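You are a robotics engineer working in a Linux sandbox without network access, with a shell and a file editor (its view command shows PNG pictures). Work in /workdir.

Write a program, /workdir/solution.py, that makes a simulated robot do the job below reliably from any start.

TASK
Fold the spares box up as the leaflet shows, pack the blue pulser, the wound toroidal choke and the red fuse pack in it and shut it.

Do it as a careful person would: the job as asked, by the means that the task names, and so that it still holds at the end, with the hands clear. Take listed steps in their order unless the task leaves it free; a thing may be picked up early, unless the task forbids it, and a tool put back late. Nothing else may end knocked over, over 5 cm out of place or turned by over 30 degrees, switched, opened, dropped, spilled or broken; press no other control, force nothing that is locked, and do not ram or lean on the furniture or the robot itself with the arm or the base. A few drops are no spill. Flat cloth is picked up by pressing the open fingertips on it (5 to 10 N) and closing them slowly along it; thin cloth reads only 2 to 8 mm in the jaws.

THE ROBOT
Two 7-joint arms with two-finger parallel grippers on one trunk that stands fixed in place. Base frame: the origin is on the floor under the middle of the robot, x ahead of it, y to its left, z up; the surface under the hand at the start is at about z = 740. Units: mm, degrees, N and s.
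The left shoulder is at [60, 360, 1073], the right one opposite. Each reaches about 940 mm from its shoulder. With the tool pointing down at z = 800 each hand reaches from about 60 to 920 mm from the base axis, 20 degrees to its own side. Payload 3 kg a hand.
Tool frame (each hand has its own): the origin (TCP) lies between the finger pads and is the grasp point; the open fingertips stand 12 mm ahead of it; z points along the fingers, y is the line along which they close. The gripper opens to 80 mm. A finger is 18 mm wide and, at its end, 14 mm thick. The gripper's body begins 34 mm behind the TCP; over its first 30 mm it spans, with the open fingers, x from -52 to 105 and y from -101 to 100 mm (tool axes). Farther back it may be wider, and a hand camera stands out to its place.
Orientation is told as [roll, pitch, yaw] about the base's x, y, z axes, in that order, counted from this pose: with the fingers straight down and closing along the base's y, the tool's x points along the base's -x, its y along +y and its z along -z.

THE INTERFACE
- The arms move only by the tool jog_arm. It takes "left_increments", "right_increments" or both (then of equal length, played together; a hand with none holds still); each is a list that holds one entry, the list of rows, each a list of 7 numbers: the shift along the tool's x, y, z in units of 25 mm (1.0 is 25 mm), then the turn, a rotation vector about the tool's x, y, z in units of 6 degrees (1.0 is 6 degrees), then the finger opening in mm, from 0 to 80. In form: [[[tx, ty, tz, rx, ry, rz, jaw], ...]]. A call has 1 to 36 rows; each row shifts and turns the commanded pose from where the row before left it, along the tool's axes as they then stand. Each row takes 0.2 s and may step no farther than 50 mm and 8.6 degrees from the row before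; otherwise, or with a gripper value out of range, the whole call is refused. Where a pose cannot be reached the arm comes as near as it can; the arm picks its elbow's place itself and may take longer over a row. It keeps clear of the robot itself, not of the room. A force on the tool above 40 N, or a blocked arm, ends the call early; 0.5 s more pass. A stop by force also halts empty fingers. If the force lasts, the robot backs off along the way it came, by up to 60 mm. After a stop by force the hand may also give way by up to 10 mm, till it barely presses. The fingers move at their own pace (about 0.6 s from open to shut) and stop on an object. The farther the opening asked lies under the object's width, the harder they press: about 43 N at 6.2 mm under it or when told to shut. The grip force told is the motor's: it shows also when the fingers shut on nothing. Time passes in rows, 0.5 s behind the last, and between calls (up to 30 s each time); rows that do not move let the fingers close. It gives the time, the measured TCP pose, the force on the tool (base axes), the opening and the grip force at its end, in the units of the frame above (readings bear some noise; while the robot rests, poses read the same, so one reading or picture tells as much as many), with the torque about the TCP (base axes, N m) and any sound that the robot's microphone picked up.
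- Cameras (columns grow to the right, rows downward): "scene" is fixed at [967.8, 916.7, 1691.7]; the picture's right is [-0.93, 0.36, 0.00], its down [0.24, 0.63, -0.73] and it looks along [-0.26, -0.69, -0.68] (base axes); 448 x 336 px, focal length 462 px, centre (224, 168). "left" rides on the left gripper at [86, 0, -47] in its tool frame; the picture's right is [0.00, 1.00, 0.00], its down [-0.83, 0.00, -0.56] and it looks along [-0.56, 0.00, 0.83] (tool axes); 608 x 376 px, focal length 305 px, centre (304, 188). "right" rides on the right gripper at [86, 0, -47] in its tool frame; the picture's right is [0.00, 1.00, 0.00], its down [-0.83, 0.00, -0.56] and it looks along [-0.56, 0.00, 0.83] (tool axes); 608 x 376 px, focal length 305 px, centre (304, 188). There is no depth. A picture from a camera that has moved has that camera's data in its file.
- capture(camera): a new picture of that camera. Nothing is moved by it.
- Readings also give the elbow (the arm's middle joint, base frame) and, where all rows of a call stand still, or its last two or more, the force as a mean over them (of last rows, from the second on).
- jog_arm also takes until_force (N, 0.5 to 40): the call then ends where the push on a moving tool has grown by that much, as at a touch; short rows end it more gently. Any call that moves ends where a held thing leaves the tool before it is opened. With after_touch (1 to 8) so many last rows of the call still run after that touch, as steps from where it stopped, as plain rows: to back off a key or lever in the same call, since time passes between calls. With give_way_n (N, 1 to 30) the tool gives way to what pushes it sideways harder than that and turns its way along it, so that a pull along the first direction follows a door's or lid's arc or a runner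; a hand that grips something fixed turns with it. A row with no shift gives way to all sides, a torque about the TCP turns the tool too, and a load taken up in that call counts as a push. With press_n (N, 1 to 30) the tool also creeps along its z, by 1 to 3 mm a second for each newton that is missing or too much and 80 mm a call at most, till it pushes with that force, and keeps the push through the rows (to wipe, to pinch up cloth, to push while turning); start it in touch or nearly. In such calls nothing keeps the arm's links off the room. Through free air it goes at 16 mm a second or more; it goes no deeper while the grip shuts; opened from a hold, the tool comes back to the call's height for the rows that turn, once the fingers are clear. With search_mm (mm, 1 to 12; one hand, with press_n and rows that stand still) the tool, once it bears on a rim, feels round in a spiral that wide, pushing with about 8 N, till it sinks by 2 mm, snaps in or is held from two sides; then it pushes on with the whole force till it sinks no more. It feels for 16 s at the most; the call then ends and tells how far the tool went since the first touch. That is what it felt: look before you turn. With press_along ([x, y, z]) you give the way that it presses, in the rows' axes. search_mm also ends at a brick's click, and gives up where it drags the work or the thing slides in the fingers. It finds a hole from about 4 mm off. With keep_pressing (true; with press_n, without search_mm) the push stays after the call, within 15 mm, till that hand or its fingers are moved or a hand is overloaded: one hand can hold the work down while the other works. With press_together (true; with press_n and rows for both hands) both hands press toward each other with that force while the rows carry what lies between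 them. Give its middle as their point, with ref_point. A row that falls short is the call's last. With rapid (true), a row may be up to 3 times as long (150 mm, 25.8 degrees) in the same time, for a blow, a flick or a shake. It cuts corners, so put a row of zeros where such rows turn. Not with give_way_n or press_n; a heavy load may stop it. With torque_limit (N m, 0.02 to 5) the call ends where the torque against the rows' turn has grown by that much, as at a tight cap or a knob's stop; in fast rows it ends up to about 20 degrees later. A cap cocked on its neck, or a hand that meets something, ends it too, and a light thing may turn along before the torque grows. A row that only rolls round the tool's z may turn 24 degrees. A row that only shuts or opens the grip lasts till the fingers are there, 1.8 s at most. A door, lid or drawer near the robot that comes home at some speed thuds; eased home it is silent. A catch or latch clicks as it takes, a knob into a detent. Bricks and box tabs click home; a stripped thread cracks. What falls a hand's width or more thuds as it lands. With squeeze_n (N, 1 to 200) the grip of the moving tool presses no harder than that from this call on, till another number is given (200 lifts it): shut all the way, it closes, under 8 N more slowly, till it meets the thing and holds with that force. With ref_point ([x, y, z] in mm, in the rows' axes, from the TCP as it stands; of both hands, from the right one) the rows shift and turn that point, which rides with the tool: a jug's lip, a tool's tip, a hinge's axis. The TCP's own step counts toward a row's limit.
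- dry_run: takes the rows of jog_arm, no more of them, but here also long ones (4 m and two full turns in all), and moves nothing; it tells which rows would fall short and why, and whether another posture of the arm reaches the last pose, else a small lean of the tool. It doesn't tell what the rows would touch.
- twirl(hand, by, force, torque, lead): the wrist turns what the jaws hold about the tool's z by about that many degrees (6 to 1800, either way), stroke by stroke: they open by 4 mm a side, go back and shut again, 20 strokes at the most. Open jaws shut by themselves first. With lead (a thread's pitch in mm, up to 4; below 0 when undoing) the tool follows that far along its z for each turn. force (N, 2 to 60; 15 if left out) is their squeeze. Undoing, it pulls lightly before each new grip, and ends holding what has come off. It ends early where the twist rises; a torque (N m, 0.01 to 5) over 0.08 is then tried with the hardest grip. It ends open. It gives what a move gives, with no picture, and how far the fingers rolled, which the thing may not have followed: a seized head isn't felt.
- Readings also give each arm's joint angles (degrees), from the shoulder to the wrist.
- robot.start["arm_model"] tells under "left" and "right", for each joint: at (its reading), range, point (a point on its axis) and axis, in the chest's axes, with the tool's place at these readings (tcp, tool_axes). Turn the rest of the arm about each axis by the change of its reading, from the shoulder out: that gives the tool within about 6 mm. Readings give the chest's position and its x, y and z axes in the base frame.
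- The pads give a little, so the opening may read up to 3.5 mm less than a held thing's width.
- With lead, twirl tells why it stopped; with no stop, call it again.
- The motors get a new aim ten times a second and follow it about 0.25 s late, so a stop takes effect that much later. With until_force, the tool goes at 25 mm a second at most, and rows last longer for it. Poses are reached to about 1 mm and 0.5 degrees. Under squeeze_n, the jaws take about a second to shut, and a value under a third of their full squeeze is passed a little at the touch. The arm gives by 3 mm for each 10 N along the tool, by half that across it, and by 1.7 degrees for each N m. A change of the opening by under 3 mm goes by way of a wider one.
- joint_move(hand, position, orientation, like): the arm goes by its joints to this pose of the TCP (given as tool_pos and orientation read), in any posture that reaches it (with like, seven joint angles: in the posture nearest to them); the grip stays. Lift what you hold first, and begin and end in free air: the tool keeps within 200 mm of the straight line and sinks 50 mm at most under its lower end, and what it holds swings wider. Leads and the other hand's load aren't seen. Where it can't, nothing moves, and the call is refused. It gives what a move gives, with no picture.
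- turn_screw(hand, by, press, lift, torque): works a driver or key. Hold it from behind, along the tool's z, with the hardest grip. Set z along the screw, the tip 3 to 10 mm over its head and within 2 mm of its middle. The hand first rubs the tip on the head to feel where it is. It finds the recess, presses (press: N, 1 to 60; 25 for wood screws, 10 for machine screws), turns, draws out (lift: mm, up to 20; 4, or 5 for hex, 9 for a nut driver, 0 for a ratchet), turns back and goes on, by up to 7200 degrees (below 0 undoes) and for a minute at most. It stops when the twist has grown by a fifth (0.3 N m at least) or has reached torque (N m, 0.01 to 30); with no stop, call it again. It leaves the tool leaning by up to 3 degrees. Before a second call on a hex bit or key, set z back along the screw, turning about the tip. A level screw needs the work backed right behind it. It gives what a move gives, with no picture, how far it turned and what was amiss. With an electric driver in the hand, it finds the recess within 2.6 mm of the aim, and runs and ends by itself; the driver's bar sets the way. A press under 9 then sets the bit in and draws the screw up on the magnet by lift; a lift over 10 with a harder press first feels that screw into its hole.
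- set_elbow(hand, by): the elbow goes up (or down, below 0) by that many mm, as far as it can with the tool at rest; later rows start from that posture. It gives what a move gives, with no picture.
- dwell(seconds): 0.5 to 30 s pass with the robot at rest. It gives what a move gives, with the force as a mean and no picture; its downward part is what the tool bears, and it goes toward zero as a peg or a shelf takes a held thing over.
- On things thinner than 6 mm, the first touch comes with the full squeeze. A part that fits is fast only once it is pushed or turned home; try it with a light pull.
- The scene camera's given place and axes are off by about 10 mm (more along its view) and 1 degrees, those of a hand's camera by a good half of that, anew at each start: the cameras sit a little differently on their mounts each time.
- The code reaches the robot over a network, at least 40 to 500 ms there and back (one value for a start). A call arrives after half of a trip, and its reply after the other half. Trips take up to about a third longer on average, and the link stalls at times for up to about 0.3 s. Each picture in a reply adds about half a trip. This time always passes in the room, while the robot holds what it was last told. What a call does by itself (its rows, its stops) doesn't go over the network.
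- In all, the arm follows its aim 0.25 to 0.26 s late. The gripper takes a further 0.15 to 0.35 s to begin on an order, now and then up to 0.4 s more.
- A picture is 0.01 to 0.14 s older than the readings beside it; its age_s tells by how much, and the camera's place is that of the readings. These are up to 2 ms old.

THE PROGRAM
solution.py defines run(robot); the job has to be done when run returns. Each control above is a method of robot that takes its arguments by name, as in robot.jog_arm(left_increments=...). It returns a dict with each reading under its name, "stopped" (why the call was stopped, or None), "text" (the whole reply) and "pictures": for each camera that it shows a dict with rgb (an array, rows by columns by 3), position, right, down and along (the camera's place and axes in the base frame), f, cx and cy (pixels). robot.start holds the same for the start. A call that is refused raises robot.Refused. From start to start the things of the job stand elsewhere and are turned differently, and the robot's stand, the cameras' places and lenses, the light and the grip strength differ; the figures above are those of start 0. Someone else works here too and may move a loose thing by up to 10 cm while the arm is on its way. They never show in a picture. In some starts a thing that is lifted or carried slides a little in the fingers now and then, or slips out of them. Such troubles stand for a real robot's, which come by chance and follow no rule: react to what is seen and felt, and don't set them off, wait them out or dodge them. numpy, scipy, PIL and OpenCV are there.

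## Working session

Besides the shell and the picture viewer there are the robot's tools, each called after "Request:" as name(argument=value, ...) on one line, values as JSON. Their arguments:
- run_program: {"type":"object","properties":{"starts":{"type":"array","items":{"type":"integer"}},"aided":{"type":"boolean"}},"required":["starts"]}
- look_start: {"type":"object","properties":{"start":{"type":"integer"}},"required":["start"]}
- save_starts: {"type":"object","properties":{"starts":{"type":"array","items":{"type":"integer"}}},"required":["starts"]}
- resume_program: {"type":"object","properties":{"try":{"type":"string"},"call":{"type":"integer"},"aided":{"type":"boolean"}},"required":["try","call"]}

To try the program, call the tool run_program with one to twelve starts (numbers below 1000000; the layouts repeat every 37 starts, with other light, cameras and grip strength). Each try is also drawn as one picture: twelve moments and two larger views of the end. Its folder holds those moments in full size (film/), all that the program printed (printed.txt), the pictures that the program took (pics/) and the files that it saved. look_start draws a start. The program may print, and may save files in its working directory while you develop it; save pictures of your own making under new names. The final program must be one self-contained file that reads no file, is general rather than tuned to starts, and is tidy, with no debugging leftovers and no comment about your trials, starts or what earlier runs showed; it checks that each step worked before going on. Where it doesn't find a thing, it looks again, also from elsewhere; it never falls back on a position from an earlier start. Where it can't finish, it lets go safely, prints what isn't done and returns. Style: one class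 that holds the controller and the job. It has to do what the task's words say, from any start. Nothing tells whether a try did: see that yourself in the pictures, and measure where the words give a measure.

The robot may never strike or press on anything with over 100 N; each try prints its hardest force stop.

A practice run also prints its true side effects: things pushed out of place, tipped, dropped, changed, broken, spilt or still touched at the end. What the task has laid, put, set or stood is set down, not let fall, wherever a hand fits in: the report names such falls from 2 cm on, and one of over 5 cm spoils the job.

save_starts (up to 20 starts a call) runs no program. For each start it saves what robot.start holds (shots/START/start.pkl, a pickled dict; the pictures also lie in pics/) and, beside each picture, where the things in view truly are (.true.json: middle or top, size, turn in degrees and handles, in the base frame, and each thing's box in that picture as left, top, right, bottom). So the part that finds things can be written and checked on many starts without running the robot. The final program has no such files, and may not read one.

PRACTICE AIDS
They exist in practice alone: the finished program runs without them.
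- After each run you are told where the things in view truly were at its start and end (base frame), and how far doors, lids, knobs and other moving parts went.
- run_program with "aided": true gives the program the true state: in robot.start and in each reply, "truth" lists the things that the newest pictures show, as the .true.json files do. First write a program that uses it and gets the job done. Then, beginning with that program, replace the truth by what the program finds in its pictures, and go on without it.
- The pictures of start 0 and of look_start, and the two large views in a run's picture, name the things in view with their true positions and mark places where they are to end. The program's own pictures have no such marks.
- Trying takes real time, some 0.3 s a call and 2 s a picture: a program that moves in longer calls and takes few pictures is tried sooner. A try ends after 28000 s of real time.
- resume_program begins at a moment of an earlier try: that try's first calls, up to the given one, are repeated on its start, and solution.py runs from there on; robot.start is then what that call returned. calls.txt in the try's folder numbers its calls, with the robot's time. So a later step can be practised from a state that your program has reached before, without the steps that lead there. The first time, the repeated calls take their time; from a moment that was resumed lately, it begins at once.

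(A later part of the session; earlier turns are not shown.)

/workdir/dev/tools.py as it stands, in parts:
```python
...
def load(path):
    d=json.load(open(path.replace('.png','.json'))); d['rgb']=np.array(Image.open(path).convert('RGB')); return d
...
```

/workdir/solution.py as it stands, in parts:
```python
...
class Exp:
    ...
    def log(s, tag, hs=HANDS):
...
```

```bash
mkdir -p /workdir/src && cd /workdir && cat > src/a_head.py <<'E'
"""Folds the spares box up, packs the three parts into it and shuts it.

The job is planned in the box frame: its origin lies on the table under the middle of the box's
floor, y points to the lid and z up. The "lid hand" works from the +y and -x sides and the "tray
hand" from the -y and +x sides; x is mirrored where that keeps the arms from crossing.

A hand's pose is [x, y, z, az, lx, ly, jaw]: the point between the fingertips, the azimuth of its
camera, the lean of its wrist toward x and y, and the opening. Units are mm, degrees and N.
"""
import re

import cv2
import numpy as np
from scipy.spatial.transform import Rotation

HANDS = ('left', 'right')
POSE = ('x', 'y', 'z', 'az', 'lx', 'ly', 'jaw')
TABLE = 740.0
SHOULDER = {'left': np.array([60., 360, 1073]), 'right': np.array([60., -360, 1073])}
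MID_AZIMUTH = {'left': 97., 'right': 263.}  # the middle of each wrist's range
ARM_SPAN = 705.0  # shoulder to wrist, a little short of stretched
FINGER = 9.0  # half a finger's width

# The blank's creases, and the widths of the panels beyond them.
SIDE_X, SIDE_WIDTH = 81.5, 48.3
WING_X, WING_WIDTH = 77.0, 39.5
FLAP_Y, FLAP_WIDTH = 275.2, 39.8
EAR_Y, WALL_Y, TOP_Y, INNER_Y = 75.7, 79.1, 127.2, 133.8
CARD = 3.0

# Size of each part, and its place in the box with the camera's azimuth there.
PARTS = {'blue pulser': (46, 55, 21), 'wound toroidal choke': (42, 42, 20), 'red fuse pack': (52, 30, 20)}
PLACES = {'blue pulser': (-34, -14), 'wound toroidal choke': (34, -14), 'red fuse pack': (0, 41)}


def vec(*values):
    return np.array(values, float)


def unit(v):
    return v / np.linalg.norm(v)


def cos(degrees):
    return np.cos(np.radians(degrees))


def sin(degrees):
    return np.sin(np.radians(degrees))


def heading(degrees):
    return vec(cos(degrees), sin(degrees))


def azimuth(v):
    return np.degrees(np.arctan2(v[1], v[0]))


def wrap(angle, middle=0.0):
    return (angle - middle + 180) % 360 - 180 + middle


def rotation(rotvec):
    return cv2.Rodrigues(np.radians(np.asarray(rotvec, float)))[0]


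def to(x=None, y=None, z=None, **more):
    """A waypoint in the box frame; what it leaves out stays as it is. n is its least number of rows."""
    return {key: value for key, value in dict(x=x, y=y, z=z, **more).items() if value is not None}


E
cat > src/b_motion.py <<'E'
class BoxPacker:
    def __init__(self, robot):
        self.robot = robot
        self.reading = robot.start
        self.aim = {hand: self.measured(hand) for hand in HANDS}
        self.origin, self.yaw, self.mirror = vec(0, 0, TABLE), 0.0, 1
        self.lid_hand, self.tray_hand = HANDS
        self.first_origin = self.origin
        self.angle = {}
        self.free_z = 130.0

    # ------------------------------------------------------------------ frames

    @property
    def box_axes(self):
        return rotation((0, 0, self.yaw)) * (self.mirror, 1, 1)

    @staticmethod
    def tool_axes(pose):
        return rotation((-pose[5], pose[4], 0)) @ rotation((0, 0, pose[3])) * (1, -1, -1)

    def other(self, hand):
        return HANDS[1 - HANDS.index(hand)]

    def measured(self, hand):
        axes = Rotation.from_euler('xyz', self.reading[hand + '_orientation'], degrees=True).as_matrix()
        axes = axes * (-1, 1, -1)
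        up = -axes[:, 2]
        lean = heading(azimuth(up)) * np.degrees(np.arctan2(np.hypot(*up[:2]), up[2]))
        camera = azimuth(rotation((lean[1], -lean[0], 0)) @ axes[:, 0])
        return vec(*(self.reading[hand + '_tool_pos'] - 12 * up), wrap(camera, MID_AZIMUTH[hand]), *lean,
                   np.clip(self.reading[hand + '_width'], 0, 80))

    def in_box(self, pose):
        axes = self.box_axes.T
        return vec(*axes @ (pose[:3] - self.origin), azimuth(axes[:2, :2] @ heading(pose[3])),
                   *axes[:2, :2] @ pose[4:6], pose[6])

    def in_base(self, hand, pose):
        axes = self.box_axes
        camera = wrap(azimuth(axes[:2, :2] @ heading(pose[3])), MID_AZIMUTH[hand])
        return vec(*(axes @ pose[:3] + self.origin), camera, *axes[:2, :2] @ pose[4:6], pose[6])

    def resolve(self, hand, waypoint, before=None):
        """The pose in the base frame that a waypoint stands for."""
        local = self.in_box(self.aim[hand] if before is None else before)
        return self.in_base(hand, vec(*(waypoint.get(key, value) for key, value in zip(POSE, local))))

    def place(self, hand):
        return self.in_box(self.measured(hand))

    def force(self, hand):
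        return self.box_axes.T @ self.reading[hand + '_force']

    def stretch(self, hand, pose):
        """How far the wrist is from the shoulder in this pose."""
        up = -self.tool_axes(pose)[:, 2]
        gap = SHOULDER[hand] - pose[:3] - 222 * up
        return np.hypot(gap @ up, np.linalg.norm(np.cross(gap, up)) - 88)

    # ------------------------------------------------------------------ motion

    def interpolate(self, hand, waypoints):
        pose, poses = self.aim[hand], []
        for waypoint in waypoints:
            goal = self.resolve(hand, waypoint, pose)
            step = goal - pose
            rows = np.ceil(max(np.linalg.norm(step[:3]) / 40, np.linalg.norm(step[3:6]) / 7.5, waypoint.get('n', 1)))
            poses += [vec(*(pose + step * i / rows)[:6], goal[6]) for i in range(1, int(rows) + 1)]
            pose = goal
        return poses

    def increments(self, pose, poses):
        rows = []
        for goal in poses:
            old, new = self.tool_axes(pose), self.tool_axes(goal)
            shift = goal[:3] - pose[:3] - 12 * (new[:, 2] - old[:, 2])
            turn = Rotation.from_matrix(old.T @ new).as_rotvec(degrees=True)
            rows.append(vec(*old.T @ shift / 25, *turn / 6, goal[6]).tolist())
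            pose = goal
        return [rows]

    def jog(self, tracks, **options):
        rows = {hand + '_increments': self.increments(self.aim[hand], poses) for hand, poses in tracks.items()}
        self.reading = self.robot.jog_arm(**rows, **options)
        self.aim.update({hand: poses[-1].copy() for hand, poses in tracks.items()})
        text = self.reading['text']
        for hand in HANDS:
            if self.reading['stopped'] or f'{hand} hand out of reach' in text:
                self.aim[hand][:6] = self.measured(hand)[:6]
        return text

    def move(self, paths, resumes=2, **options):
        """Leads the hands through their waypoints together, going on after a passing jolt. Returns what was told."""
        tracks = {hand: self.interpolate(hand, waypoints) for hand, waypoints in paths.items()}
        told = ''
        while any(tracks.values()):
            rows = max(map(len, tracks.values()))
            tracks = {hand: poses + poses[-1:] * (rows - len(poses)) for hand, poses in tracks.items()}
            before = {hand: self.aim[hand].copy() for hand in HANDS}
            text = self.jog({hand: poses[:36] for hand, poses in tracks.items()}, **options)
            told += text
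            if any(float(short) > 4 for short in re.findall(r'short by ([\d.]+) mm', text)):
                raise InterruptedError('a hand could not reach its place')
            if not self.reading['stopped']:
                tracks = {hand: poses[36:] for hand, poses in tracks.items()}
                continue
            if resumes == 0:
                raise InterruptedError('a hand was stopped')
            resumes -= 1
            row = re.search(r'row (\d+)', self.reading['stopped'])
            done = max(0, (int(row.group(1)) if row else min(rows, 36)) - 2)
            for hand in HANDS:
                rest = ([before[hand]] + tracks[hand])[done:] if hand in tracks else [before[hand]]
                tracks[hand] = [self.aim[hand] + (rest[0] - self.aim[hand]) * i / 4 for i in (1, 2, 3)] + rest
        return told

    def go(self, hand, *waypoints, **options):
        return self.move({hand: waypoints}, **options)

    def upward(self, hand):
        return to(z=max(self.free_z, self.aim[hand][2] - TABLE), n=3)

    def rise(self):
        self.move({hand: [self.upward(hand)] for hand in HANDS})

    def station(self, places):
        """Brings both hands above new places. Where one has to turn, they first make room for each other."""
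        places = {hand: dict(place, z=self.free_z) for hand, place in places.items()}
        goals = {hand: self.resolve(hand, places[hand]) for hand in HANDS}
        paths = {hand: [self.upward(hand)] for hand in HANDS}
        if max(abs(goals[hand][3] - self.aim[hand][3]) for hand in HANDS) > 20:
            steps = [goals[hand] - self.aim[hand] for hand in HANDS]
            rows = int(max(max(abs(step[3]) / 7, np.linalg.norm(step[:3]) / 35) for step in steps)) + 1
            for poses, n in ((self.aim, 4), (goals, rows)):
                local = {hand: self.in_box(poses[hand]) for hand in HANDS}
                apart = unit(vec(-1, 1))
                lack = max(0, 250 - (local[self.lid_hand] - local[self.tray_hand])[:2] @ apart)
                for hand, share in ((self.lid_hand, .5), (self.tray_hand, -.5)):
                    x, y = local[hand][:2] + apart * lack * share
                    paths[hand].append(to(x, y, max(self.free_z, local[hand][2]), az=local[hand][3], lx=0, ly=0, n=n))
        self.move({hand: paths[hand] + [dict(places[hand], n=4)] for hand in HANDS})
        for hand in HANDS:
            self.aim[hand][:6] += .4 * (self.measured(hand) - self.aim[hand])[:6]
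        return places

    def hold_and_reach(self, worker, start, hold):
        """The worker goes down to its start while the other hand pins the card to the table."""
        holder = self.other(worker)
        self.station({worker: start, holder: hold})
        rows = int(self.free_z / 35) + 1
        self.move({worker: [dict(start, z=start['z'] + 9, n=rows), to(z=start['z'] + 3, n=3), to(z=start['z'], n=4)],
                   holder: [dict(hold, z=12, n=rows), to(z=5, n=3), to(z=-2, n=4)]})

    def skim_table(self, hand):
        """Brings the fingertips level with the table top, so that they meet the edge of the card."""
        for _ in range(4):
            z, push = self.place(hand)[2], self.force(hand)[2]
            if -.3 < z < 1.2 and push < 7:
                return
            self.aim[hand][2] += -min(1.5, push / 8) if push >= 7 else z - .7
            self.go(hand, to(z=.5, n=max(1, int(abs(z) * 1.5))))

    def bear_on(self, hand, waypoint_at, away, depth):
        """Pushes deeper until the card pushes back along `away`; returns the depth that it took."""
        for _ in range(4):
            self.go(hand, dict(waypoint_at(depth), n=4), to(n=2))
            lack = 7 - self.force(hand) @ away
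            if lack < 2:
                break
            depth += min(2.0, lack / 2.5)
        return depth

E
cat > src/d_job.py <<'E'
    # ------------------------------------------------------------------ folding

    def step(self, what, done, action, panels=(), tries=3):
        """Repeats an action until the pictures show that it has worked."""
        for _ in range(tries):
            if done():
                return
            try:
                action()
            except InterruptedError as trouble:
                print(f'{what}: {trouble}')
            self.rise()
            self.survey(panels)
        if not done():
            raise RuntimeError(what)

    def stagger(self):
        """Sideways room between the hands that keeps the far arm off the near one when they work along y."""
        in_line = abs(self.box_axes[:2, 1] @ unit(self.origin[:2]))
        return np.interp(in_line, (.87, 1), (15, 45))

    def crease(self, panel):
        """Hand, point on the crease, outward azimuth and width of a panel that is folded up from the table."""
        if panel == 'flap':
            return self.lid_hand, vec(-self.stagger() / 2, FLAP_Y), 90, FLAP_WIDTH
        side = -1 if 'left' in panel else 1
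        x, y, width = (SIDE_X, 0, SIDE_WIDTH) if 'side' in panel else (WING_X, 225, WING_WIDTH)
        return self.lid_hand if side < 0 else self.tray_hand, vec(side * x, y), 90 - 90 * side, width

    def lift_edge(self, hand, across, outward, width, angle):
        """Catches a flat panel's edge by friction and bends it up, so that a gap stays under it."""
        for _ in range(3):
            self.skim_table(hand)
            depth = self.bear_on(hand, lambda d: across(FINGER + width - d, .5), vec(*outward, 0), 4.5)
            arc = np.r_[3, np.linspace(10, angle, 5)]
            self.go(hand, *(across(FINGER + width * cos(a) - depth, .5 + width * sin(a)) for a in arc))
            caught = self.force(hand) @ vec(*outward, 1) > 3
            self.go(hand, across(width + 15, 4 + width * sin(angle), n=3), to(z=7, n=2), to(z=2.5, n=2))
            if caught:
                return

    def fold_panel(self, panel, bend_to, hold_at, hold_lean):
        """Folds a side, wing or flap by bend_to degrees, from which it springs back by about two fifths."""
        hand, hinge, az, width = self.crease(panel)
        outward = heading(az)

        def across(distance, z, lean=0, **more):
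            return to(*(hinge + outward * distance), z, lx=lean * outward[0], ly=lean * outward[1], **more)

        def under_edge(angle):
            return across(FINGER + (width - 4) * cos(angle), max(2.5, (width - 4) * sin(angle) - 6.5))

        def on_face(angle, lean=20, **more):
            radius, off = .66 * width, CARD / 2 + FINGER * abs(sin(angle + lean))
            return across(radius * cos(angle) + off * sin(angle), radius * sin(angle) - off * cos(angle), lean, **more)

        hold = across(-hold_at, 0, -hold_lean, az=az + 180, jaw=60)
        if panel == 'flap':
            hold.update(x=-hinge[0], jaw=40)
        now = self.angle[panel]
        first = float(np.clip(now - 15, 12, 60))
        self.hold_and_reach(hand, across(width + 15, .5 if now < 10 else under_edge(first)['z'], az=az, jaw=20), hold)
        if now < 10:
            self.lift_edge(hand, across, outward, width, 38)
        path = [dict(under_edge(first), n=3)] + [under_edge(a) for a in np.linspace(first, 76, 8)[1:]]
        if bend_to > 90:
            sweep = np.linspace(95, bend_to, 2 + int(bend_to - 95) // 15)
            path += [on_face(a, n=2) for a in sweep] + [to(n=14)]
            path += [on_face(a) for a in sweep[::-2]] + [across(22, .8 * width, 15, n=2)]
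        self.go(hand, *path, across(width + 15, width, n=3))

    def fold_sides(self):
        left, right = 'left side', 'right side'
        self.step('raising the first side', lambda: self.angle[left] > 22,
                  lambda: self.fold_panel(left, 76, 106, 10), [left])
        self.step('folding the second side', lambda: self.angle[right] > 72,
                  lambda: self.fold_panel(right, 156, 110, 12), [right])
        self.step('folding the first side', lambda: self.angle[left] > 72,
                  lambda: self.fold_panel(left, 156, 128, 0), [left])

    def fold_ear(self, side, end, bend_to):
        """Swings an ear inward with the pad of the outer finger; low at first, lest the side lean in."""
        hand, jaw = self.lid_hand if end > 0 else self.tray_hand, 32

        def at(angle, z):
            off = CARD / 2 + 7 * abs(cos(angle)) + FINGER * abs(sin(angle))
            return to(side * (SIDE_X - 40 * sin(angle) + off * cos(angle) - 7 - jaw / 2),
                      end * (EAR_Y + 40 * cos(angle) + off * sin(angle)), z)

        hold = to(end * min(self.stagger(), 35), -end * 115, az=-end * 90, lx=0, ly=-end * 18, jaw=70)
        self.hold_and_reach(hand, dict(at(-32, 11), az=end * 90, lx=0, ly=end * 12, jaw=jaw), hold)
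        self.go(hand, *(at(a, 11) for a in (-15, 0, 15, 30, 45)), at(60, 14), at(75, 18), at(90, 20),
                *(at(a, 20) for a in np.linspace(102, bend_to, 5)), to(n=18),
                *(at(a, 24) for a in np.linspace(bend_to - 15, 45, 5)))

    def fold_ears(self):
        for end, name, bend_to, least in ((-1, 'front', 132, 55), (1, 'back', 154, 65)):
            for side, ear in ((-1, f'left {name} ear'), (1, f'right {name} ear')):
                self.step(f'folding a {name} ear', lambda: self.angle[ear] > least,
                          lambda: self.fold_ear(side, end, bend_to), [ear])

    def back_hold(self):
        return to(-self.stagger(), 114, az=90, lx=0, ly=20, jaw=50)

    def curl_front(self):
        """Stands the inner wall up from the table, as a handle for the front wall."""
        hand, width = self.tray_hand, 52.5

        def across(distance, z, **more):
            return to(0, -TOP_Y - distance, z, **more)

        def under_edge(angle):
            return across(FINGER + (width - 4) * cos(angle), max(2.5, (width - 4) * sin(angle) - 7.5))

        now = self.front_slope()
        first = float(np.clip(now - 20, 12, 55))
        start = across(width + 15, .5 if now < 12 else under_edge(first)['z'], az=-90, lx=0, ly=0, jaw=12)
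        self.hold_and_reach(hand, start, self.back_hold())
        if now < 12:
            self.lift_edge(hand, across, vec(0, -1), width, 52)
        self.go(hand, dict(under_edge(first), n=3), *(under_edge(a) for a in np.linspace(first, 75, 7)[1:]),
                across(3, 36, n=2), across(-12, 30, n=2), across(-19, 21, n=2), to(n=10),
                across(-7, 40, n=2), across(25, 60, n=2))

    def front_slope(self):
        return self.angle['front wall'] + self.angle['wall top'] + self.angle['inner wall']

    def raise_front(self):
        hand = self.tray_hand

        def at(angle):
            return to(0, -WALL_Y - 50 * cos(angle) + 20 * sin(angle / 9), 22 + 49 * sin(angle), ly=angle / 9)

        self.hold_and_reach(hand, to(0, -135, 22, az=0, lx=0, ly=0, jaw=60), self.back_hold())
        self.go(hand, to(y=-130, jaw=0, n=6), *(at(a) for a in np.linspace(10, 88, 9)), to(n=10),
                to(y=-105, jaw=70, ly=0, n=4), to(y=-115, z=110, n=2))

    def roll_front(self):
        """Rolls the inner wall over the ears and down, and presses its tabs into the slots."""
        hand, holder = self.tray_hand, self.lid_hand

        def leading(y, z, n=2):
            return to(0, y - 29 * cos(20), z - 29 * sin(20), ly=-20, jaw=30, n=n)

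        def trailing(y, z, lean, jaw, n=3):
            return to(0, y + jaw / 2 * cos(lean), z - jaw / 2 * sin(lean), ly=lean, jaw=jaw, n=n)

        self.hold_and_reach(hand, dict(leading(-150, 61), az=0, lx=0), self.back_hold())
        self.go(hand, leading(-111, 62, 3), leading(-90, 69), leading(-62, 69, 3))
        self.go(hand, leading(-54, 60), leading(-53, 56))
        self.go(hand, leading(-46, 52), trailing(-82, 30, -12, 30))
        self.go(hand, trailing(-82, 20, 0, 30), trailing(-82, 10, 0, 30))
        self.go(holder, to(z=30, n=3))
        told = self.go(hand, trailing(-81, 10, 0, 20), trailing(-81, 10, 0, 10), to(jaw=0, n=4))
        told += self.go(hand, to(n=4), squeeze_n=10)
        for z in (6, 3, 0):
            told += self.go(hand, to(z=z, n=3))
        self.go(hand, to(z=7, jaw=40, n=5), squeeze_n=200)

    def fold_front(self):
        panels = ['front wall', 'wall top', 'inner wall']
        self.step('lifting the inner wall', lambda: self.front_slope() > 55, self.curl_front, panels)
        self.step('raising the front wall', lambda: self.angle['front wall'] > 28, self.raise_front, panels)
        self.step('locking the inner wall', lambda: self.front_slope() > 255, self.roll_front, panels)

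    def slide_needed(self, lid_points, tray_points):
        """The shortest slide along y from the blank's first place at which the hands reach these points."""
        axes = self.box_axes
        back = axes[:, 1] @ (self.first_origin - self.origin)

        def excess(slide):
            return max(self.stretch(hand, self.in_base(hand, vec(x, y + slide, 0, 0, 0, 0, 0))) - ARM_SPAN
                       for hand, points in ((self.lid_hand, lid_points), (self.tray_hand, tray_points))
                       for x, y in points)

        return min(back + np.arange(-220, 130, 5.), key=lambda slide: (max(0, excess(slide)), abs(slide - back)))

    def park_place(self, hand):
        """Over the box's edge on the hand's own side, out of the other's way."""
        side = 1 if hand == 'left' else -1
        local = self.in_box(vec(380, 300 * side, TABLE + 230, 90 * side, 0, 0, 60))
        return dict(zip(POSE, local))

    def slide(self, distance, at_y):
        """Draws the box along its own length, with fingertips pressed on the lid."""
        if abs(distance) < 8:
            return
        hand = self.lid_hand
        press = to(0, at_y, az=90, lx=0, ly=0, jaw=80)
        self.station({hand: press, self.tray_hand: self.park_place(self.tray_hand)})
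        self.go(hand, dict(press, z=12), to(z=5, n=3), to(z=-.5, n=3), to(y=at_y + distance, n=int(abs(distance) / 12) + 2),
                to(z=12, n=3))
        self.origin = self.origin + self.box_axes[:, 1] * distance
        self.rise()
        self.survey()

    def tray_point(self, y, z, tilt):
        """Where a point of the tray is, in y and z, when the tray is tipped about the back wall's crease."""
        y, z = y - WALL_Y, z - CARD / 2
        return WALL_Y + y * cos(tilt) + z * sin(tilt), CARD / 2 - y * sin(tilt) + z * cos(tilt)

    def fold_back_wall(self):
        """Folds the back wall by tipping the tray onto it. The lid stays flat, with the tray held up by the crease."""
        hand, x = self.tray_hand, self.stagger() / 2

        def at(tilt, depth):
            off = CARD / 2 + FINGER * abs(cos(tilt + 12))
            return to(x, *self.tray_point(depth - WALL_Y - off, 28 - FINGER * sin(tilt + 12), tilt))

        self.hold_and_reach(hand, dict(at(0, -12), az=-90, lx=0, ly=-12, jaw=60), to(-x, 235, az=90, lx=0, ly=15, jaw=70))
        depth = self.bear_on(hand, lambda d: at(0, d), vec(0, -1, 0), 2.5)
        self.free_z = 195.0
        self.tipped = True
        self.go(hand, *(at(a, depth) for a in range(3, 31, 4)))
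        self.go(hand, *(at(a, depth) for a in range(32, 61, 4)))
        self.go(hand, *(at(a, depth) for a in range(63, 92, 4)), to(n=20))
        self.go(hand, *(at(a, depth - 1) for a in range(86, 49, -6)), dict(at(47, -25), n=3))

    def lower_tray(self, slide):
        hand, tilt = self.tray_hand, self.angle['back wall']

        def at(angle, z, shift=0, **more):
            y, z = self.tray_point(-EAR_Y, z, angle)
            return to(0, y + shift, z, ly=angle, **more)

        self.station({hand: at(tilt, 90, az=0, lx=0, jaw=70), self.lid_hand: self.park_place(self.lid_hand)})
        self.go(hand, at(tilt, 90), at(tilt, 30, n=4), to(jaw=0, n=6))
        self.go(hand, at(tilt, 30, slide, n=int(abs(slide) / 20) + 1))
        self.go(hand, *(at(a, 30, slide) for a in np.linspace(tilt, 0, 10)))
        self.go(hand, to(jaw=45, n=5), to(z=80, n=3))
        self.origin = self.origin + self.box_axes[:, 1] * slide
        self.tipped = False
        self.rise()
        self.survey(['back wall'])

    def fold_lid(self):
        self.slide(max(-100, self.slide_needed([(-25, 300)], [(25, 80)])), 170)
        self.step('folding the back wall', lambda: self.angle['back wall'] > 33, self.fold_back_wall, ['back wall'])
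        self.slide(self.slide_needed([(-132, 225), (-25, 330)], [(132, 225)]), 200)
        self.fold_wings()

    def fold_wings(self):
        for wing in ('left wing', 'right wing'):
            self.step('folding a wing', lambda: self.angle[wing] > 87, lambda: self.fold_panel(wing, 178, 110, 18), [wing])
        self.step('folding the flap', lambda: self.angle['flap'] > 48, lambda: self.fold_panel('flap', 112, 108, 8), ['flap'])
        self.lower_tray(max(0, self.box_axes[:, 1] @ (self.first_origin - self.origin) - 100))

    def fold_tray(self):
        self.slide(self.slide_needed([(-145, 0), (110, 130)], [(145, 0), (-110, -130), (0, -195)]), 170)
        self.fold_sides()
        self.fold_ears()
        self.fold_front()

    # ------------------------------------------------------------------ shutting

    def shut_lid(self):
        """One hand swings the lid over; the other keeps the box from sliding and then tucks the flap in."""
        pusher, tucker, x, lean = self.lid_hand, self.tray_hand, self.stagger() / 2, 22
        length, top = FLAP_Y - WALL_Y, TOP_Y - WALL_Y + CARD / 2

        def behind(slope):
            corner = vec(WALL_Y, CARD / 2) + length * heading(slope)
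            along = heading(max(slope, 90 - lean))
            return to(-x, *(corner - 20 * along + (FINGER + CARD / 2) * heading(-lean)))

        def on_lid(slope, **more):
            radius, off = np.interp(slope, (90, 135), (128, 102)), CARD / 2 + FINGER * abs(sin(slope + lean))
            return to(-x, *(vec(WALL_Y, top) + radius * heading(slope) + off * heading(slope - 90)), **more)

        def tuck(y, z, n=3):
            return to(x, y - FINGER * cos(25), z - FINGER * sin(25), n=n)

        first = min(self.angle['back wall'] + self.angle['lid'], 70) - 14
        places = self.station({pusher: dict(behind(first), az=90, lx=0, ly=lean, jaw=40),
                               tucker: dict(tuck(-100, 30), az=-90, lx=0, ly=-25, jaw=50)})
        self.move({pusher: [places[pusher], behind(first)], tucker: [places[tucker], tuck(-100, 30), tuck(-82, 30)]})
        self.go(pusher, *(behind(a) for a in np.linspace(first, 90, 12)))
        self.go(pusher, *(on_lid(a) for a in range(95, 131, 5)))
        self.go(tucker, tuck(-135, 30), dict(tuck(-135, 76), jaw=30))
        self.go(pusher, *(on_lid(a) for a in np.linspace(135, 158, 6)))
        self.go(tucker, tuck(-100, 76), tuck(-85, 69), tuck(-72, 66))
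        self.go(tucker, tuck(-64, 66))
        self.move({pusher: [on_lid(163, n=3), on_lid(170, n=4)], tucker: [to(n=3), tuck(-68, 64, 4)]})
        self.go(tucker, tuck(-130, 66, 4))
        self.go(pusher, on_lid(176, n=3), on_lid(181, n=4), to(n=10))
        self.go(pusher, to(z=75, n=3))

E
cat > src/e_run.py <<'E'

def run(robot):
    BoxPacker(robot).run()
E
cat > dev/aid.py <<'E'

LOG = []
def print(*a):
    LOG.append(' '.join(map(str, a))); open('log.txt', 'w').write('\n'.join(LOG) + '\n')
import pickle, sys, traceback
np.set_printoptions(precision=1, suppress=True, linewidth=200)
SHORT = {'left side': 'LS', 'right side': 'RS', 'left front ear': 'LF', 'right front ear': 'RF', 'left back ear': 'LB', 'right back ear': 'RB', 'front wall': 'FW', 'wall top': 'WT', 'inner wall': 'IW', 'back wall': 'BW', 'lid': 'LID', 'left wing': 'LW', 'right wing': 'RW', 'flap': 'FL'}
class Spy:
    def __init__(s, robot): s.r = robot; s.start = robot.start; s.Refused = robot.Refused; s.n = 0; s.T = {}; s.note(robot.start); s.pics = []
    def note(s, res):
        s.T.update({t['name'].replace('spares box ', '').replace('lid ', ''): t for t in res.get('truth', [])})
    def __getattr__(s, k):
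        def f(**kw):
            res = getattr(s.r, k)(**kw); s.n += 1; s.note(res)
            if k == 'capture': s.pics.append((s.n, kw['camera']))
            return res
        return f
class Logged(BoxPacker):
    def __init__(s, robot):
        super().__init__(Spy(robot)); s.seen = {}; s.tipped = False; s.records = []
    def true_angles(s):
        sw = lambda k: k if s.mirror > 0 else k.replace('left', '#').replace('right', 'left').replace('#', 'right')
        return {k: s.robot.T[sw(k)]['now'] for k in SHORT if sw(k) in s.robot.T}
    def true_pose(s):
        T = s.robot.T; b = T.get('spares box')
        if not b: return None
        C = vec(*b['centre'][:2], TABLE); y = rotation((0, 0, b['yaw']))[:, 1]
        return C - y * WALL_Y * (1 - cos(b['tilt'])), b['yaw'], b['tilt']
    def state(s):
        now = {}; p = s.true_pose()
        if p: now['box'] = f"{(s.box_axes.T @ (p[0] - s.origin))[:2].round().astype(int)}{wrap(p[1] - s.yaw):.0f}t{p[2]:.0f}"
        now.update({SHORT[k]: f"{v:.0f}".replace('-0', '0') for k, v in s.true_angles().items()})
        ch = {k: v for k, v in now.items() if (v != s.seen.get(k) if k == 'box' else abs(float(v) - float(s.seen.get(k, 0))) > 1)}
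        s.seen.update(ch); return ' '.join(f'{k}={v}' for k, v in ch.items())
    def jog(s, tracks, **o):
        text = super().jog(tracks, **o); L = s.reading
        st = [f.name for f in traceback.extract_stack() if f.name not in ('jog', 'move', 'go', '<lambda>', '<genexpr>')]
        extra = [l[:32] if 'passed its limit' in l else l[:200] for l in text.split('\n') if not l.startswith(('time_s', 'left_', 'right_', 'chest', 'left joints', 'right joints', 'stops so'))]
        t = f"#{s.robot.n} {st[-1]} t{L['time_s']:.0f}"
        for h in tracks: t += f" {'A' if h == s.lid_hand else 'B'}{s.place(h)[:3]} F{s.force(h).round().astype(int)} w{L[h + '_width']:.0f}"
        print(t, '|', s.state(), *('// ' + e for e in extra)); s.dump(); return text
    def dump(s):
        keep = {k: v for k, v in s.__dict__.items() if k not in ('robot', 'reading', 'records', 'seen', 'views')}
        s.records.append(pickle.dumps(dict(n=s.robot.n, state=keep, T=s.robot.T, pics=list(s.robot.pics), true=s.true_angles(), meas={h: s.measured(h) for h in HANDS})))
        pickle.dump(s.records, open('records.pkl', 'wb'))
class Aided(Logged):
    def survey(s, panels=()):
        for h in HANDS: s.robot.capture(camera=h)
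        s.origin, s.yaw, _ = s.true_pose(); s.angle.update(s.true_angles()); s.dump()
    def find_box(s):
        s.angle = dict.fromkeys(SHORT, 0.); s.origin, s.yaw, _ = s.true_pose(); s.first_origin = s.origin
        n = vec(-s.origin[1], s.origin[0], 0); ax = s.box_axes
        if ax[:, 1] @ n < 0: s.lid_hand, s.tray_hand = 'right', 'left'
        s.mirror = -1 if (ax[:, 0] @ n > 0) == (s.lid_hand == 'left') else 1
        print('yaw', s.yaw, s.origin, s.lid_hand, s.mirror)
E
cat > dev/mk <<'E'
#!/bin/bash
# mk 'python statements' [class] [run call]
cd /workdir; cat src/[a-d]_*.py dev/aid.py > solution.py
python3 - "$@" >> solution.py <<'P'
import sys,glob,pickle
a=sys.argv[1:]; cls=a[1] if len(a)>1 else 'Aided'
print(f"def run(robot):\n    s = {cls}(robot)")
if len(a)>2:
    f=glob.glob(f'/workdir/runs/{a[2]}*/**/records.pkl',recursive=True)[0]
    R=[pickle.loads(r) for r in pickle.load(open(f,'rb'))]; r=[r for r in R if r['n']<=int(a[3])][-1]
    print(f"    r = pickle.loads({pickle.dumps(r)!r}); s.__dict__.update(r['state']); s.robot.T = {{**r['T'], **s.robot.T}}; s.robot.n = {a[3]}")
print("    try:\n        "+a[0]+"\n    except Exception: print(traceback.format_exc()[-600:])")
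P
E
chmod +x dev/mk; cat > dev/L <<'E'
#!/bin/bash
d=$(ls -d /workdir/runs/$1* | tail -1); cat $(find $d -name log.txt) | sed 's/  */ /g; s/\[ /[/g; s/ \]/]/g' | grep -v -E '^#[0-9]+ (station|rise) .*\| *(box=\S+ \S+)? *$'
E
dev/mk 's.find_box(); s.fold_tray(); s.fold_lid()'; python3 -c "import solution"
```

```text
(no output)
```

Request:
run_program(starts=[6], aided=true)

```text
start 6: the program ran to its end; ended at 270 s after 121 calls; force stops 7, the hardest at 45 N; side effects: none; picture: runs/046_start6/film.png
truly, at the start (base frame, mm): spares box middle [543.0, 48.0, 741.0], turned -58.0 degrees; blue pulser middle [872.0, 63.0, 750.0], turned 59.0 degrees; spares box inside top [545.0, 49.0, 743.0], turned -58.0 degrees; wound toroidal choke middle [612.0, -147.0, 750.0], turned -180.0 degrees; red fuse pack middle [770.0, -56.0, 750.0], turned -134.0 degrees; spares box right front ear middle [509.0, -97.0, 741.0], turned to -0.0 degrees (shut 90.0, open 0.0); spares box left side middle [488.0, 138.0, 741.0], turned to 0.0 degrees (shut 90.0, open 0.0); spares box left back ear middle [575.0, 192.0, 741.0], turned to 0.0 degrees (shut 90.0, open 0.0); spares box right side middle [599.0, -42.0, 741.0], turned to 0.0 degrees (shut 90.0, open 0.0); spares box wall top middle [432.0, -21.0, 741.0], turned to -0.0 degrees (shut 90.0, open 0.0); spares box inner wall middle [409.0, -35.0, 741.0], turned to 0.0 degrees (shut 90.0, open 0.0); spares box front wall middle [455.0, -6.0, 741.0], turned to -0.0 degrees (shut 90.0, open 0.0); spares box left front ear middle [399.0, 83.0, 741.0], turned to -0.0 degrees (shut 90.0, open 0.0); spares box left lid wing middle [667.0, 236.0, 741.0], turned to 0.0 degrees (shut 90.0, open 0.0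); spares box back wall middle [631.0, 102.0, 741.0], turned to -0.0 degrees (shut 90.0, open 0.0); spares box right back ear middle [686.0, 12.0, 741.0], turned to 0.0 degrees (shut 90.0, open 0.0)
truly, at the end (base frame, mm): spares box middle [491.0, 8.0, 742.0], turned -58.0 degrees; blue pulser middle [872.0, 63.0, 750.0], turned 59.0 degrees; spares box inside top [493.0, 9.0, 743.0], turned -58.0 degrees; wound toroidal choke middle [612.0, -147.0, 750.0], turned -180.0 degrees; red fuse pack middle [770.0, -56.0, 750.0], turned -134.0 degrees; spares box inner wall middle [407.0, -45.0, 795.0], turned to 28.5 degrees (shut 90.0, open 0.0); spares box wall top middle [393.0, -53.0, 774.0], turned to 66.0 degrees (shut 90.0, open 0.0); spares box left back ear middle [528.0, 98.0, 769.0], turned to 84.4 degrees (shut 90.0, open 0.0); spares box front wall middle [408.0, -44.0, 756.0], turned to 37.7 degrees (shut 90.0, open 0.0); spares box right front ear middle [451.0, -83.0, 769.0], turned to 77.5 degrees (shut 90.0, open 0.0); spares box left front ear middle [392.0, 12.0, 769.0], turned to 77.4 degrees (shut 90.0, open 0.0); spares box right back ear middle [589.0, 0.0, 768.0], turned to 84.1 degrees (shut 90.0, open 0.0); spares box back wall middle [579.0, 62.0, 742.0], turned to -0.0 degrees (shut 90.0, open 0.0); spares box lid middle [662.0, 114.0, 741.0], turned to 0.0 degrees (shut 90.0, open 0.0); spares box right side middle [536.0, -64.0, 766.0], turned to 83.1 degrees (shut 90.0, open 0.0); spares box left side middle [447.0, 80.0, 765.0], turned to 83.1 degrees (shut 90.0, open 0.0)
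truly, parts that move: spares box right front ear turns from 90 (shut) to 0 (open) degrees: -0 at the start, -44.6 to 110.4 on the way, 77.5 at the end; spares box left side turns from 90 (shut) to 0 (open) degrees: 0 at the start, 0 to 149.8 on the way, 83.1 at the end; spares box left back ear turns from 90 (shut) to 0 (open) degrees: 0 at the start, -40 to 85.3 on the way, 84.4 at the end; spares box right side turns from 90 (shut) to 0 (open) degrees: 0 at the start, 0 to 151 on the way, 83.1 at the end; spares box wall top turns from 90 (shut) to 0 (open) degrees: -0 at the start, -0 to 97.2 on the way, 66 at the end; spares box inner wall turns from 90 (shut) to 0 (open) degrees: 0 at the start, 0 to 87.7 on the way, 28.5 at the end; spares box front wall turns from 90 (shut) to 0 (open) degrees: -0 at the start, -0.3 to 89 on the way, 37.7 at the end; spares box left front ear turns from 90 (shut) to 0 (open) degrees: -0 at the start, -40.1 to 110.5 on the way, 77.4 at the end
```

```bash
cd /workdir; dev/L
```

```text
yaw -58.0 [543. 48. 740.] left 1
#2 hold_and_reach t10 A[-144.3 -0.6 1.] F[0 0 -1] w20 B[24.8 0.5 4.7] F[1 -4 13] w60 | 
#3 bear_on t12 A[-136.8 -0.1 0.5] F[-8 0 1] w20 | box=[1 0]0t0
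#4 lift_edge t14 A[-124.5 -0.1 30.6] F[0 0 -1] w20 | box=[2 1]0t0
#5 lift_edge t16 A[-144.7 -0.5 3.1] F[0 1 0] w20 | 
#6 skim_table t17 A[-144.6 -0.9 0.4] F[-1 -1 5] w20 | 
#7 bear_on t19 A[-141.7 -0.3 0.3] F[0 0 0] w20 | // stopped in row 4 (left hand): th
#8 bear_on t21 A[-136.5 -0.2 1.] F[-7 0 2] w20 B[26.2 1.2 4.4] F[3 -2 14] w60 | 
#9 lift_edge t23 A[-124.5 0.3 30.7] F[0 1 0] w20 | 
#10 lift_edge t25 A[-144.7 0.3 2.8] F[0 0 0] w20 | 
#11 skim_table t27 A[-144.2 0.4 0.5] F[-2 -1 6] w20 | 
#12 bear_on t28 A[-141.8 0.4 0.1] F[0 0 0] w20 | // stopped in row 3 (left hand): th
#13 bear_on t31 A[-136.1 0.3 1.1] F[-3 0 0] w20 B[26.5 2. 4.5] F[4 0 14] w60 | 
#14 bear_on t32 A[-136. 0.4 1.] F[-9 0 6] w20 | 
#15 lift_edge t34 A[-123.1 0.2 29.9] F[1 0 0] w20 | box=[2 2]0t0 LS=4
#16 lift_edge t37 A[-145. 0.2 3.] F[-1 -1 0] w20 | 
#17 fold_panel t40 A[-144.9 0.3 48.5] F[0 0 0] w20 | box=[4 2]0t0 LS=29
#22 hold_and_reach t48 B[144.5 -0.1 0.4] F[1 -1 2] w20 A[-28.3 1.3 4.8] F[-3 0 16] w60 | 
#23 bear_on t50 B[137.9 0.1 0.3] F[7 0 2] w20 | 
#24 lift_edge t51 B[127.9 -0.5 30.] F[10 -1 2] w20 | box=[-1 1]0t0 RS=34
#25 lift_edge t54 B[144.9 0.1 2.1] F[1 0 0] w20 | RS=11
#26 fold_panel t62 B[56.9 0.5 17.8] F[9 -3 7] w20 | RS=151 RF=-45 RB=-44
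#27 fold_panel t65 B[144.3 0.1 47.6] F[0 0 0] w20 | RS=84 RF=-19 RB=-19
#32 hold_and_reach t74 A[-145.3 0.5 4.6] F[1 1 1] w20 B[46.4 0.6 3.] F[0 -3 11] w60 | 
#33 fold_panel t82 A[-55.7 1.9 18.7] F[-9 -1 7] w20 | box=[2 1]0t0 LS=150 LF=-40 LB=-40
#34 fold_panel t84 A[-146. 0.3 49.] F[-1 0 0] w20 | LS=84 LF=-16 LB=-16
#39 hold_and_reach t96 B[-90.3 -103.2 10.4] F[0 1 0] w32 A[-18.7 115.5 5.6] F[-2 -4 17] w70 | box=[1 1]0t0
#40 fold_ear t104 B[-39.1 -114.6 24.4] F[0 0 0] w32 | LS=78 LF=72
#45 hold_and_reach t111 B[90.1 -104.1 10.8] F[0 0 0] w32 A[-19.6 115.2 5.7] F[-3 -4 15] w69 | 
#46 fold_ear t119 B[39.3 -113.8 23.3] F[0 1 0] w32 | RS=78 RF=72
#51 hold_and_reach t126 A[-89.8 103.1 11.2] F[0 0 0] w31 B[19.5 -115.2 5.6] F[1 -7 19] w70 | 
#52 fold_ear t134 A[-39.1 113.4 25.2] F[0 -1 0] w31 | box=[1 1]0t0 LB=85
#57 hold_and_reach t142 A[89.5 103.2 11.3] F[0 0 0] w31 B[19. -114.8 5.6] F[0 -5 18] w70 | box=[-1 0]0t0 RB=-16
#58 fold_ear t150 A[38.3 112.9 23.1] F[1 -1 0] w31 | RB=85
#63 hold_and_reach t157 B[0.3 -195.3 0.8] F[0 -1 0] w12 A[-19.5 113.7 5.9] F[-5 -6 19] w50 | 
#64 bear_on t159 B[0.9 -186.6 0.6] F[1 -5 1] w13 | box=[1 2]0t0
#65 lift_edge t161 B[0.7 -166.9 41.8] F[1 -7 3] w12 | box=[1 5]0t0 FW=2 WT=29 IW=19
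#66 lift_edge t163 B[-0.1 -194.1 2.6] F[-1 -1 -1] w12 | FW=0 WT=10 IW=5
#67 curl_front t170 B[0.5 -152.1 60.6] F[0 0 -1] w12 | WT=68 IW=7
#72 hold_and_reach t181 B[-0.7 -135.3 22.4] F[0 0 0] w60 A[-19.2 115.1 6.] F[-4 -5 18] w50 | box=[1 -1]0t0
#73 raise_front t189 B[-0.5 -115.8 109.7] F[0 0 0] w70 | box=[1 4]0t0 LS=74 FW=39 WT=51 IW=0
#78 hold_and_reach t196 B[-0.3 -177.9 50.9] F[0 -1 0] w30 A[-19.3 115.1 6.] F[-5 -4 17] w50 | box=[1 0]0t0
#79 roll_front t199 B[-0.2 -90.6 59.5] F[-1 -3 1] w30 | box=[1 0]0t1 LF=94 RF=94 FW=74 WT=74
#80 roll_front t200 B[-0.2 -79.5 50.8] F[1 -1 8] w30 | box=[1 0]0t0 LS=79 LF=110 RF=110 FW=85 WT=78 IW=2
#81 roll_front t202 B[0.7 -68.2 50.6] F[1 0 4] w30 | box=[2 8]0t0 LS=86 LF=102 RF=100 WT=82 // stopped in row 5 (right hand): t
#82 roll_front t204 B[-0.7 -66. 36.1] F[-1 4 9] w31 A[-19.3 116.9 5.8] F[-4 1 18] w50 | LS=90 RS=90 LF=89 RF=89 WT=85 IW=46
#83 roll_front t206 B[-0.1 -64.2 13.] F[0 6 8] w31 | FW=89 WT=97 IW=62
#84 roll_front t207 A[-19.8 113.8 28.2] F[0 -1 0] w50 | box=[1 -2]0t0 IW=57
#85 roll_front t210 B[-1. -76.1 10.] F[0 1 3] w19 | box=[0 -5]0t0 WT=80 IW=87
#86 roll_front t212 B[-0.8 -76.9 9.3] F[1 1 3] w19 | box=[1 -6]0t0
#87 roll_front t213 B[-0.9 -76.9 9.3] F[0 -5 11] w19 | LS=88 RS=88
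#88 roll_front t215 B[-0.9 -76.7 7.8] F[0 -3 16] w19 | 
#89 roll_front t216 B[-0.7 -76.6 6.] F[1 -6 20] w20 | box=[0 -5]0t0
#90 roll_front t218 B[-0.7 -77.9 6.] F[-1 1 3] w40 | box=[1 -6]0t0
#91 rise t219 A[-21.5 115.3 129.4] F[0 0 0] w50 B[0.2 -77.5 129.4] F[0 -1 0] w41 | box=[2 -18]0t4 FW=86 WT=75 IW=61 BW=-2
#94 station t222 A[-18.9 117.4 128.9] F[0 -2 -1] w50 B[0.7 -144.3 130.6] F[1 -3 0] w29 | box=[3 -84]0t15 FW=88 WT=78 IW=75 // stopped in row 7 (right hand): the held thing left the tool; the commanded pose is now the measured one
#95 station t224 A[-18.7 115.9 130.1] F[0 0 -1] w50 B[0.6 -175. 129.5] F[0 1 0] w31 | box=[0 -64]0t0 LF=83 RF=83 FW=49 WT=64 IW=49 BW=0 // heard: thud
#96 hold_and_reach t228 B[-1.6 -176.3 51.3] F[0 0 0] w31 A[-18.1 115.8 5.9] F[-6 -4 16] w50 | box=[1 -63]0t0
#97 roll_front t230 B[-1.4 -102.7 61.3] F[-1 -1 1] w31 | box=[1 -58]0t0 LF=88 RF=88 FW=67 WT=68 IW=46 // stopped in row 8 (right hand): t
#98 roll_front t232 B[0.5 -89.6 59.4] F[1 -1 1] w30 A[-17.8 119.3 5.9] F[-1 4 15] w50 | box=[2 -57]0t0 LS=90 RS=90 FW=69 IW=49
#99 roll_front t233 B[0.4 -79.8 47.7] F[-2 -1 5] w30 | FW=81 WT=60 IW=67
#100 roll_front t235 B[0.1 -66.8 33.3] F[-1 0 0] w30 | WT=67 IW=59
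#101 roll_front t237 B[0.2 -66.6 12.9] F[1 0 5] w30 | LS=86 RS=86 LF=83 RF=83 FW=49 WT=64 IW=50
#102 roll_front t238 A[-18.6 114.5 28.7] F[0 -1 0] w49 | box=[2 -59]0t0
#103 roll_front t242 B[0.4 -75.2 12.4] F[-1 1 4] w0 | box=[1 -65]0t0
#104 roll_front t243 B[0.4 -75.2 12.4] F[-2 1 4] w0 | 
#105 roll_front t244 B[0.2 -75.1 10.7] F[0 2 9] w0 | IW=52
#106 roll_front t246 B[0.2 -74.2 8.] F[1 3 8] w0 | box=[1 -66]0t0 LS=89 RS=89 LF=86 RF=86 IW=55
#107 roll_front t247 B[-0.2 -73.7 5.6] F[1 3 12] w0 | LF=88 RF=88 IW=58
#108 roll_front t249 B[0.4 -76. 7.5] F[-1 0 1] w40 | box=[1 -68]0t0
#109 rise t250 A[-19.4 114.1 129.1] F[0 0 0] w49 B[1.3 -76.6 130.7] F[1 1 0] w40 | LS=85 RS=85 LF=83 RF=83 IW=50
#113 hold_and_reach t258 B[-0.6 -176.7 50.9] F[1 0 -1] w30 A[-14.8 115.5 5.9] F[-7 -2 19] w50 | 
#114 roll_front t261 B[0.5 -89.1 59.2] F[-1 0 0] w30 | box=[1 1]0t0
#115 roll_front t262 B[0.2 -82.3 51.5] F[1 -9 17] w31 | LS=88 LF=87 RF=87 WT=90 IW=24
#116 roll_front t265 B[1.5 -82.1 49.6] F[1 -3 6] w34 | box=[1 4]0t0 RS=89 FW=44 IW=28 // stopped in row 4 (right hand): t
#117 roll_front t266 B[1. -79.8 49.1] F[0 -1 1] w32 A[-13.4 118.7 6.2] F[2 0 4] w49 | box=[1 7]0t0 FW=42 WT=86 IW=33 // stopped in row 6 (right hand): t
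#118 roll_front t268 B[1.4 -80.9 47.] F[0 -2 1] w38 A[-13.5 118.9 6.2] F[0 0 2] w50 | box=[1 10]0t0 RS=84 LF=78 RF=78 FW=36 IW=28 // stopped in row 4 (right hand): t
locking the inner wall: a hand was stopped
#119 rise t269 A[-13.9 120.4 130.6] F[0 0 0] w50 B[1.8 -80. 130.6] F[0 0 0] w30 | box=[0 9]0t0 LS=83 FW=38 WT=66
Traceback (most recent call last):
 File "solution.py", line 591, in run
 s.find_box(); s.fold_tray(); s.fold_lid()
 ~~~~~~~~~~~^^
 File "solution.py", line 497, in fold_tray
 self.fold_front()
 ~~~~~~~~~~~~~~~^^
 File "solution.py", line 409, in fold_front
 self.step('locking the inner wall', lambda: self.front_slope() > 255, self.roll_front, panels)
 ~~~~~~~~~^^^^^^^^^^^^^^^^^^^^^^^^^^^^^^^^^^^^^^^^^^^^^^^^^^^^^^^^^^^^^^^^^^^^^^^^^^^^^^^^^^^^^
 File "solution.py", line 260, in step
 raise RuntimeError(what)
RuntimeError: locking the inner wall
```

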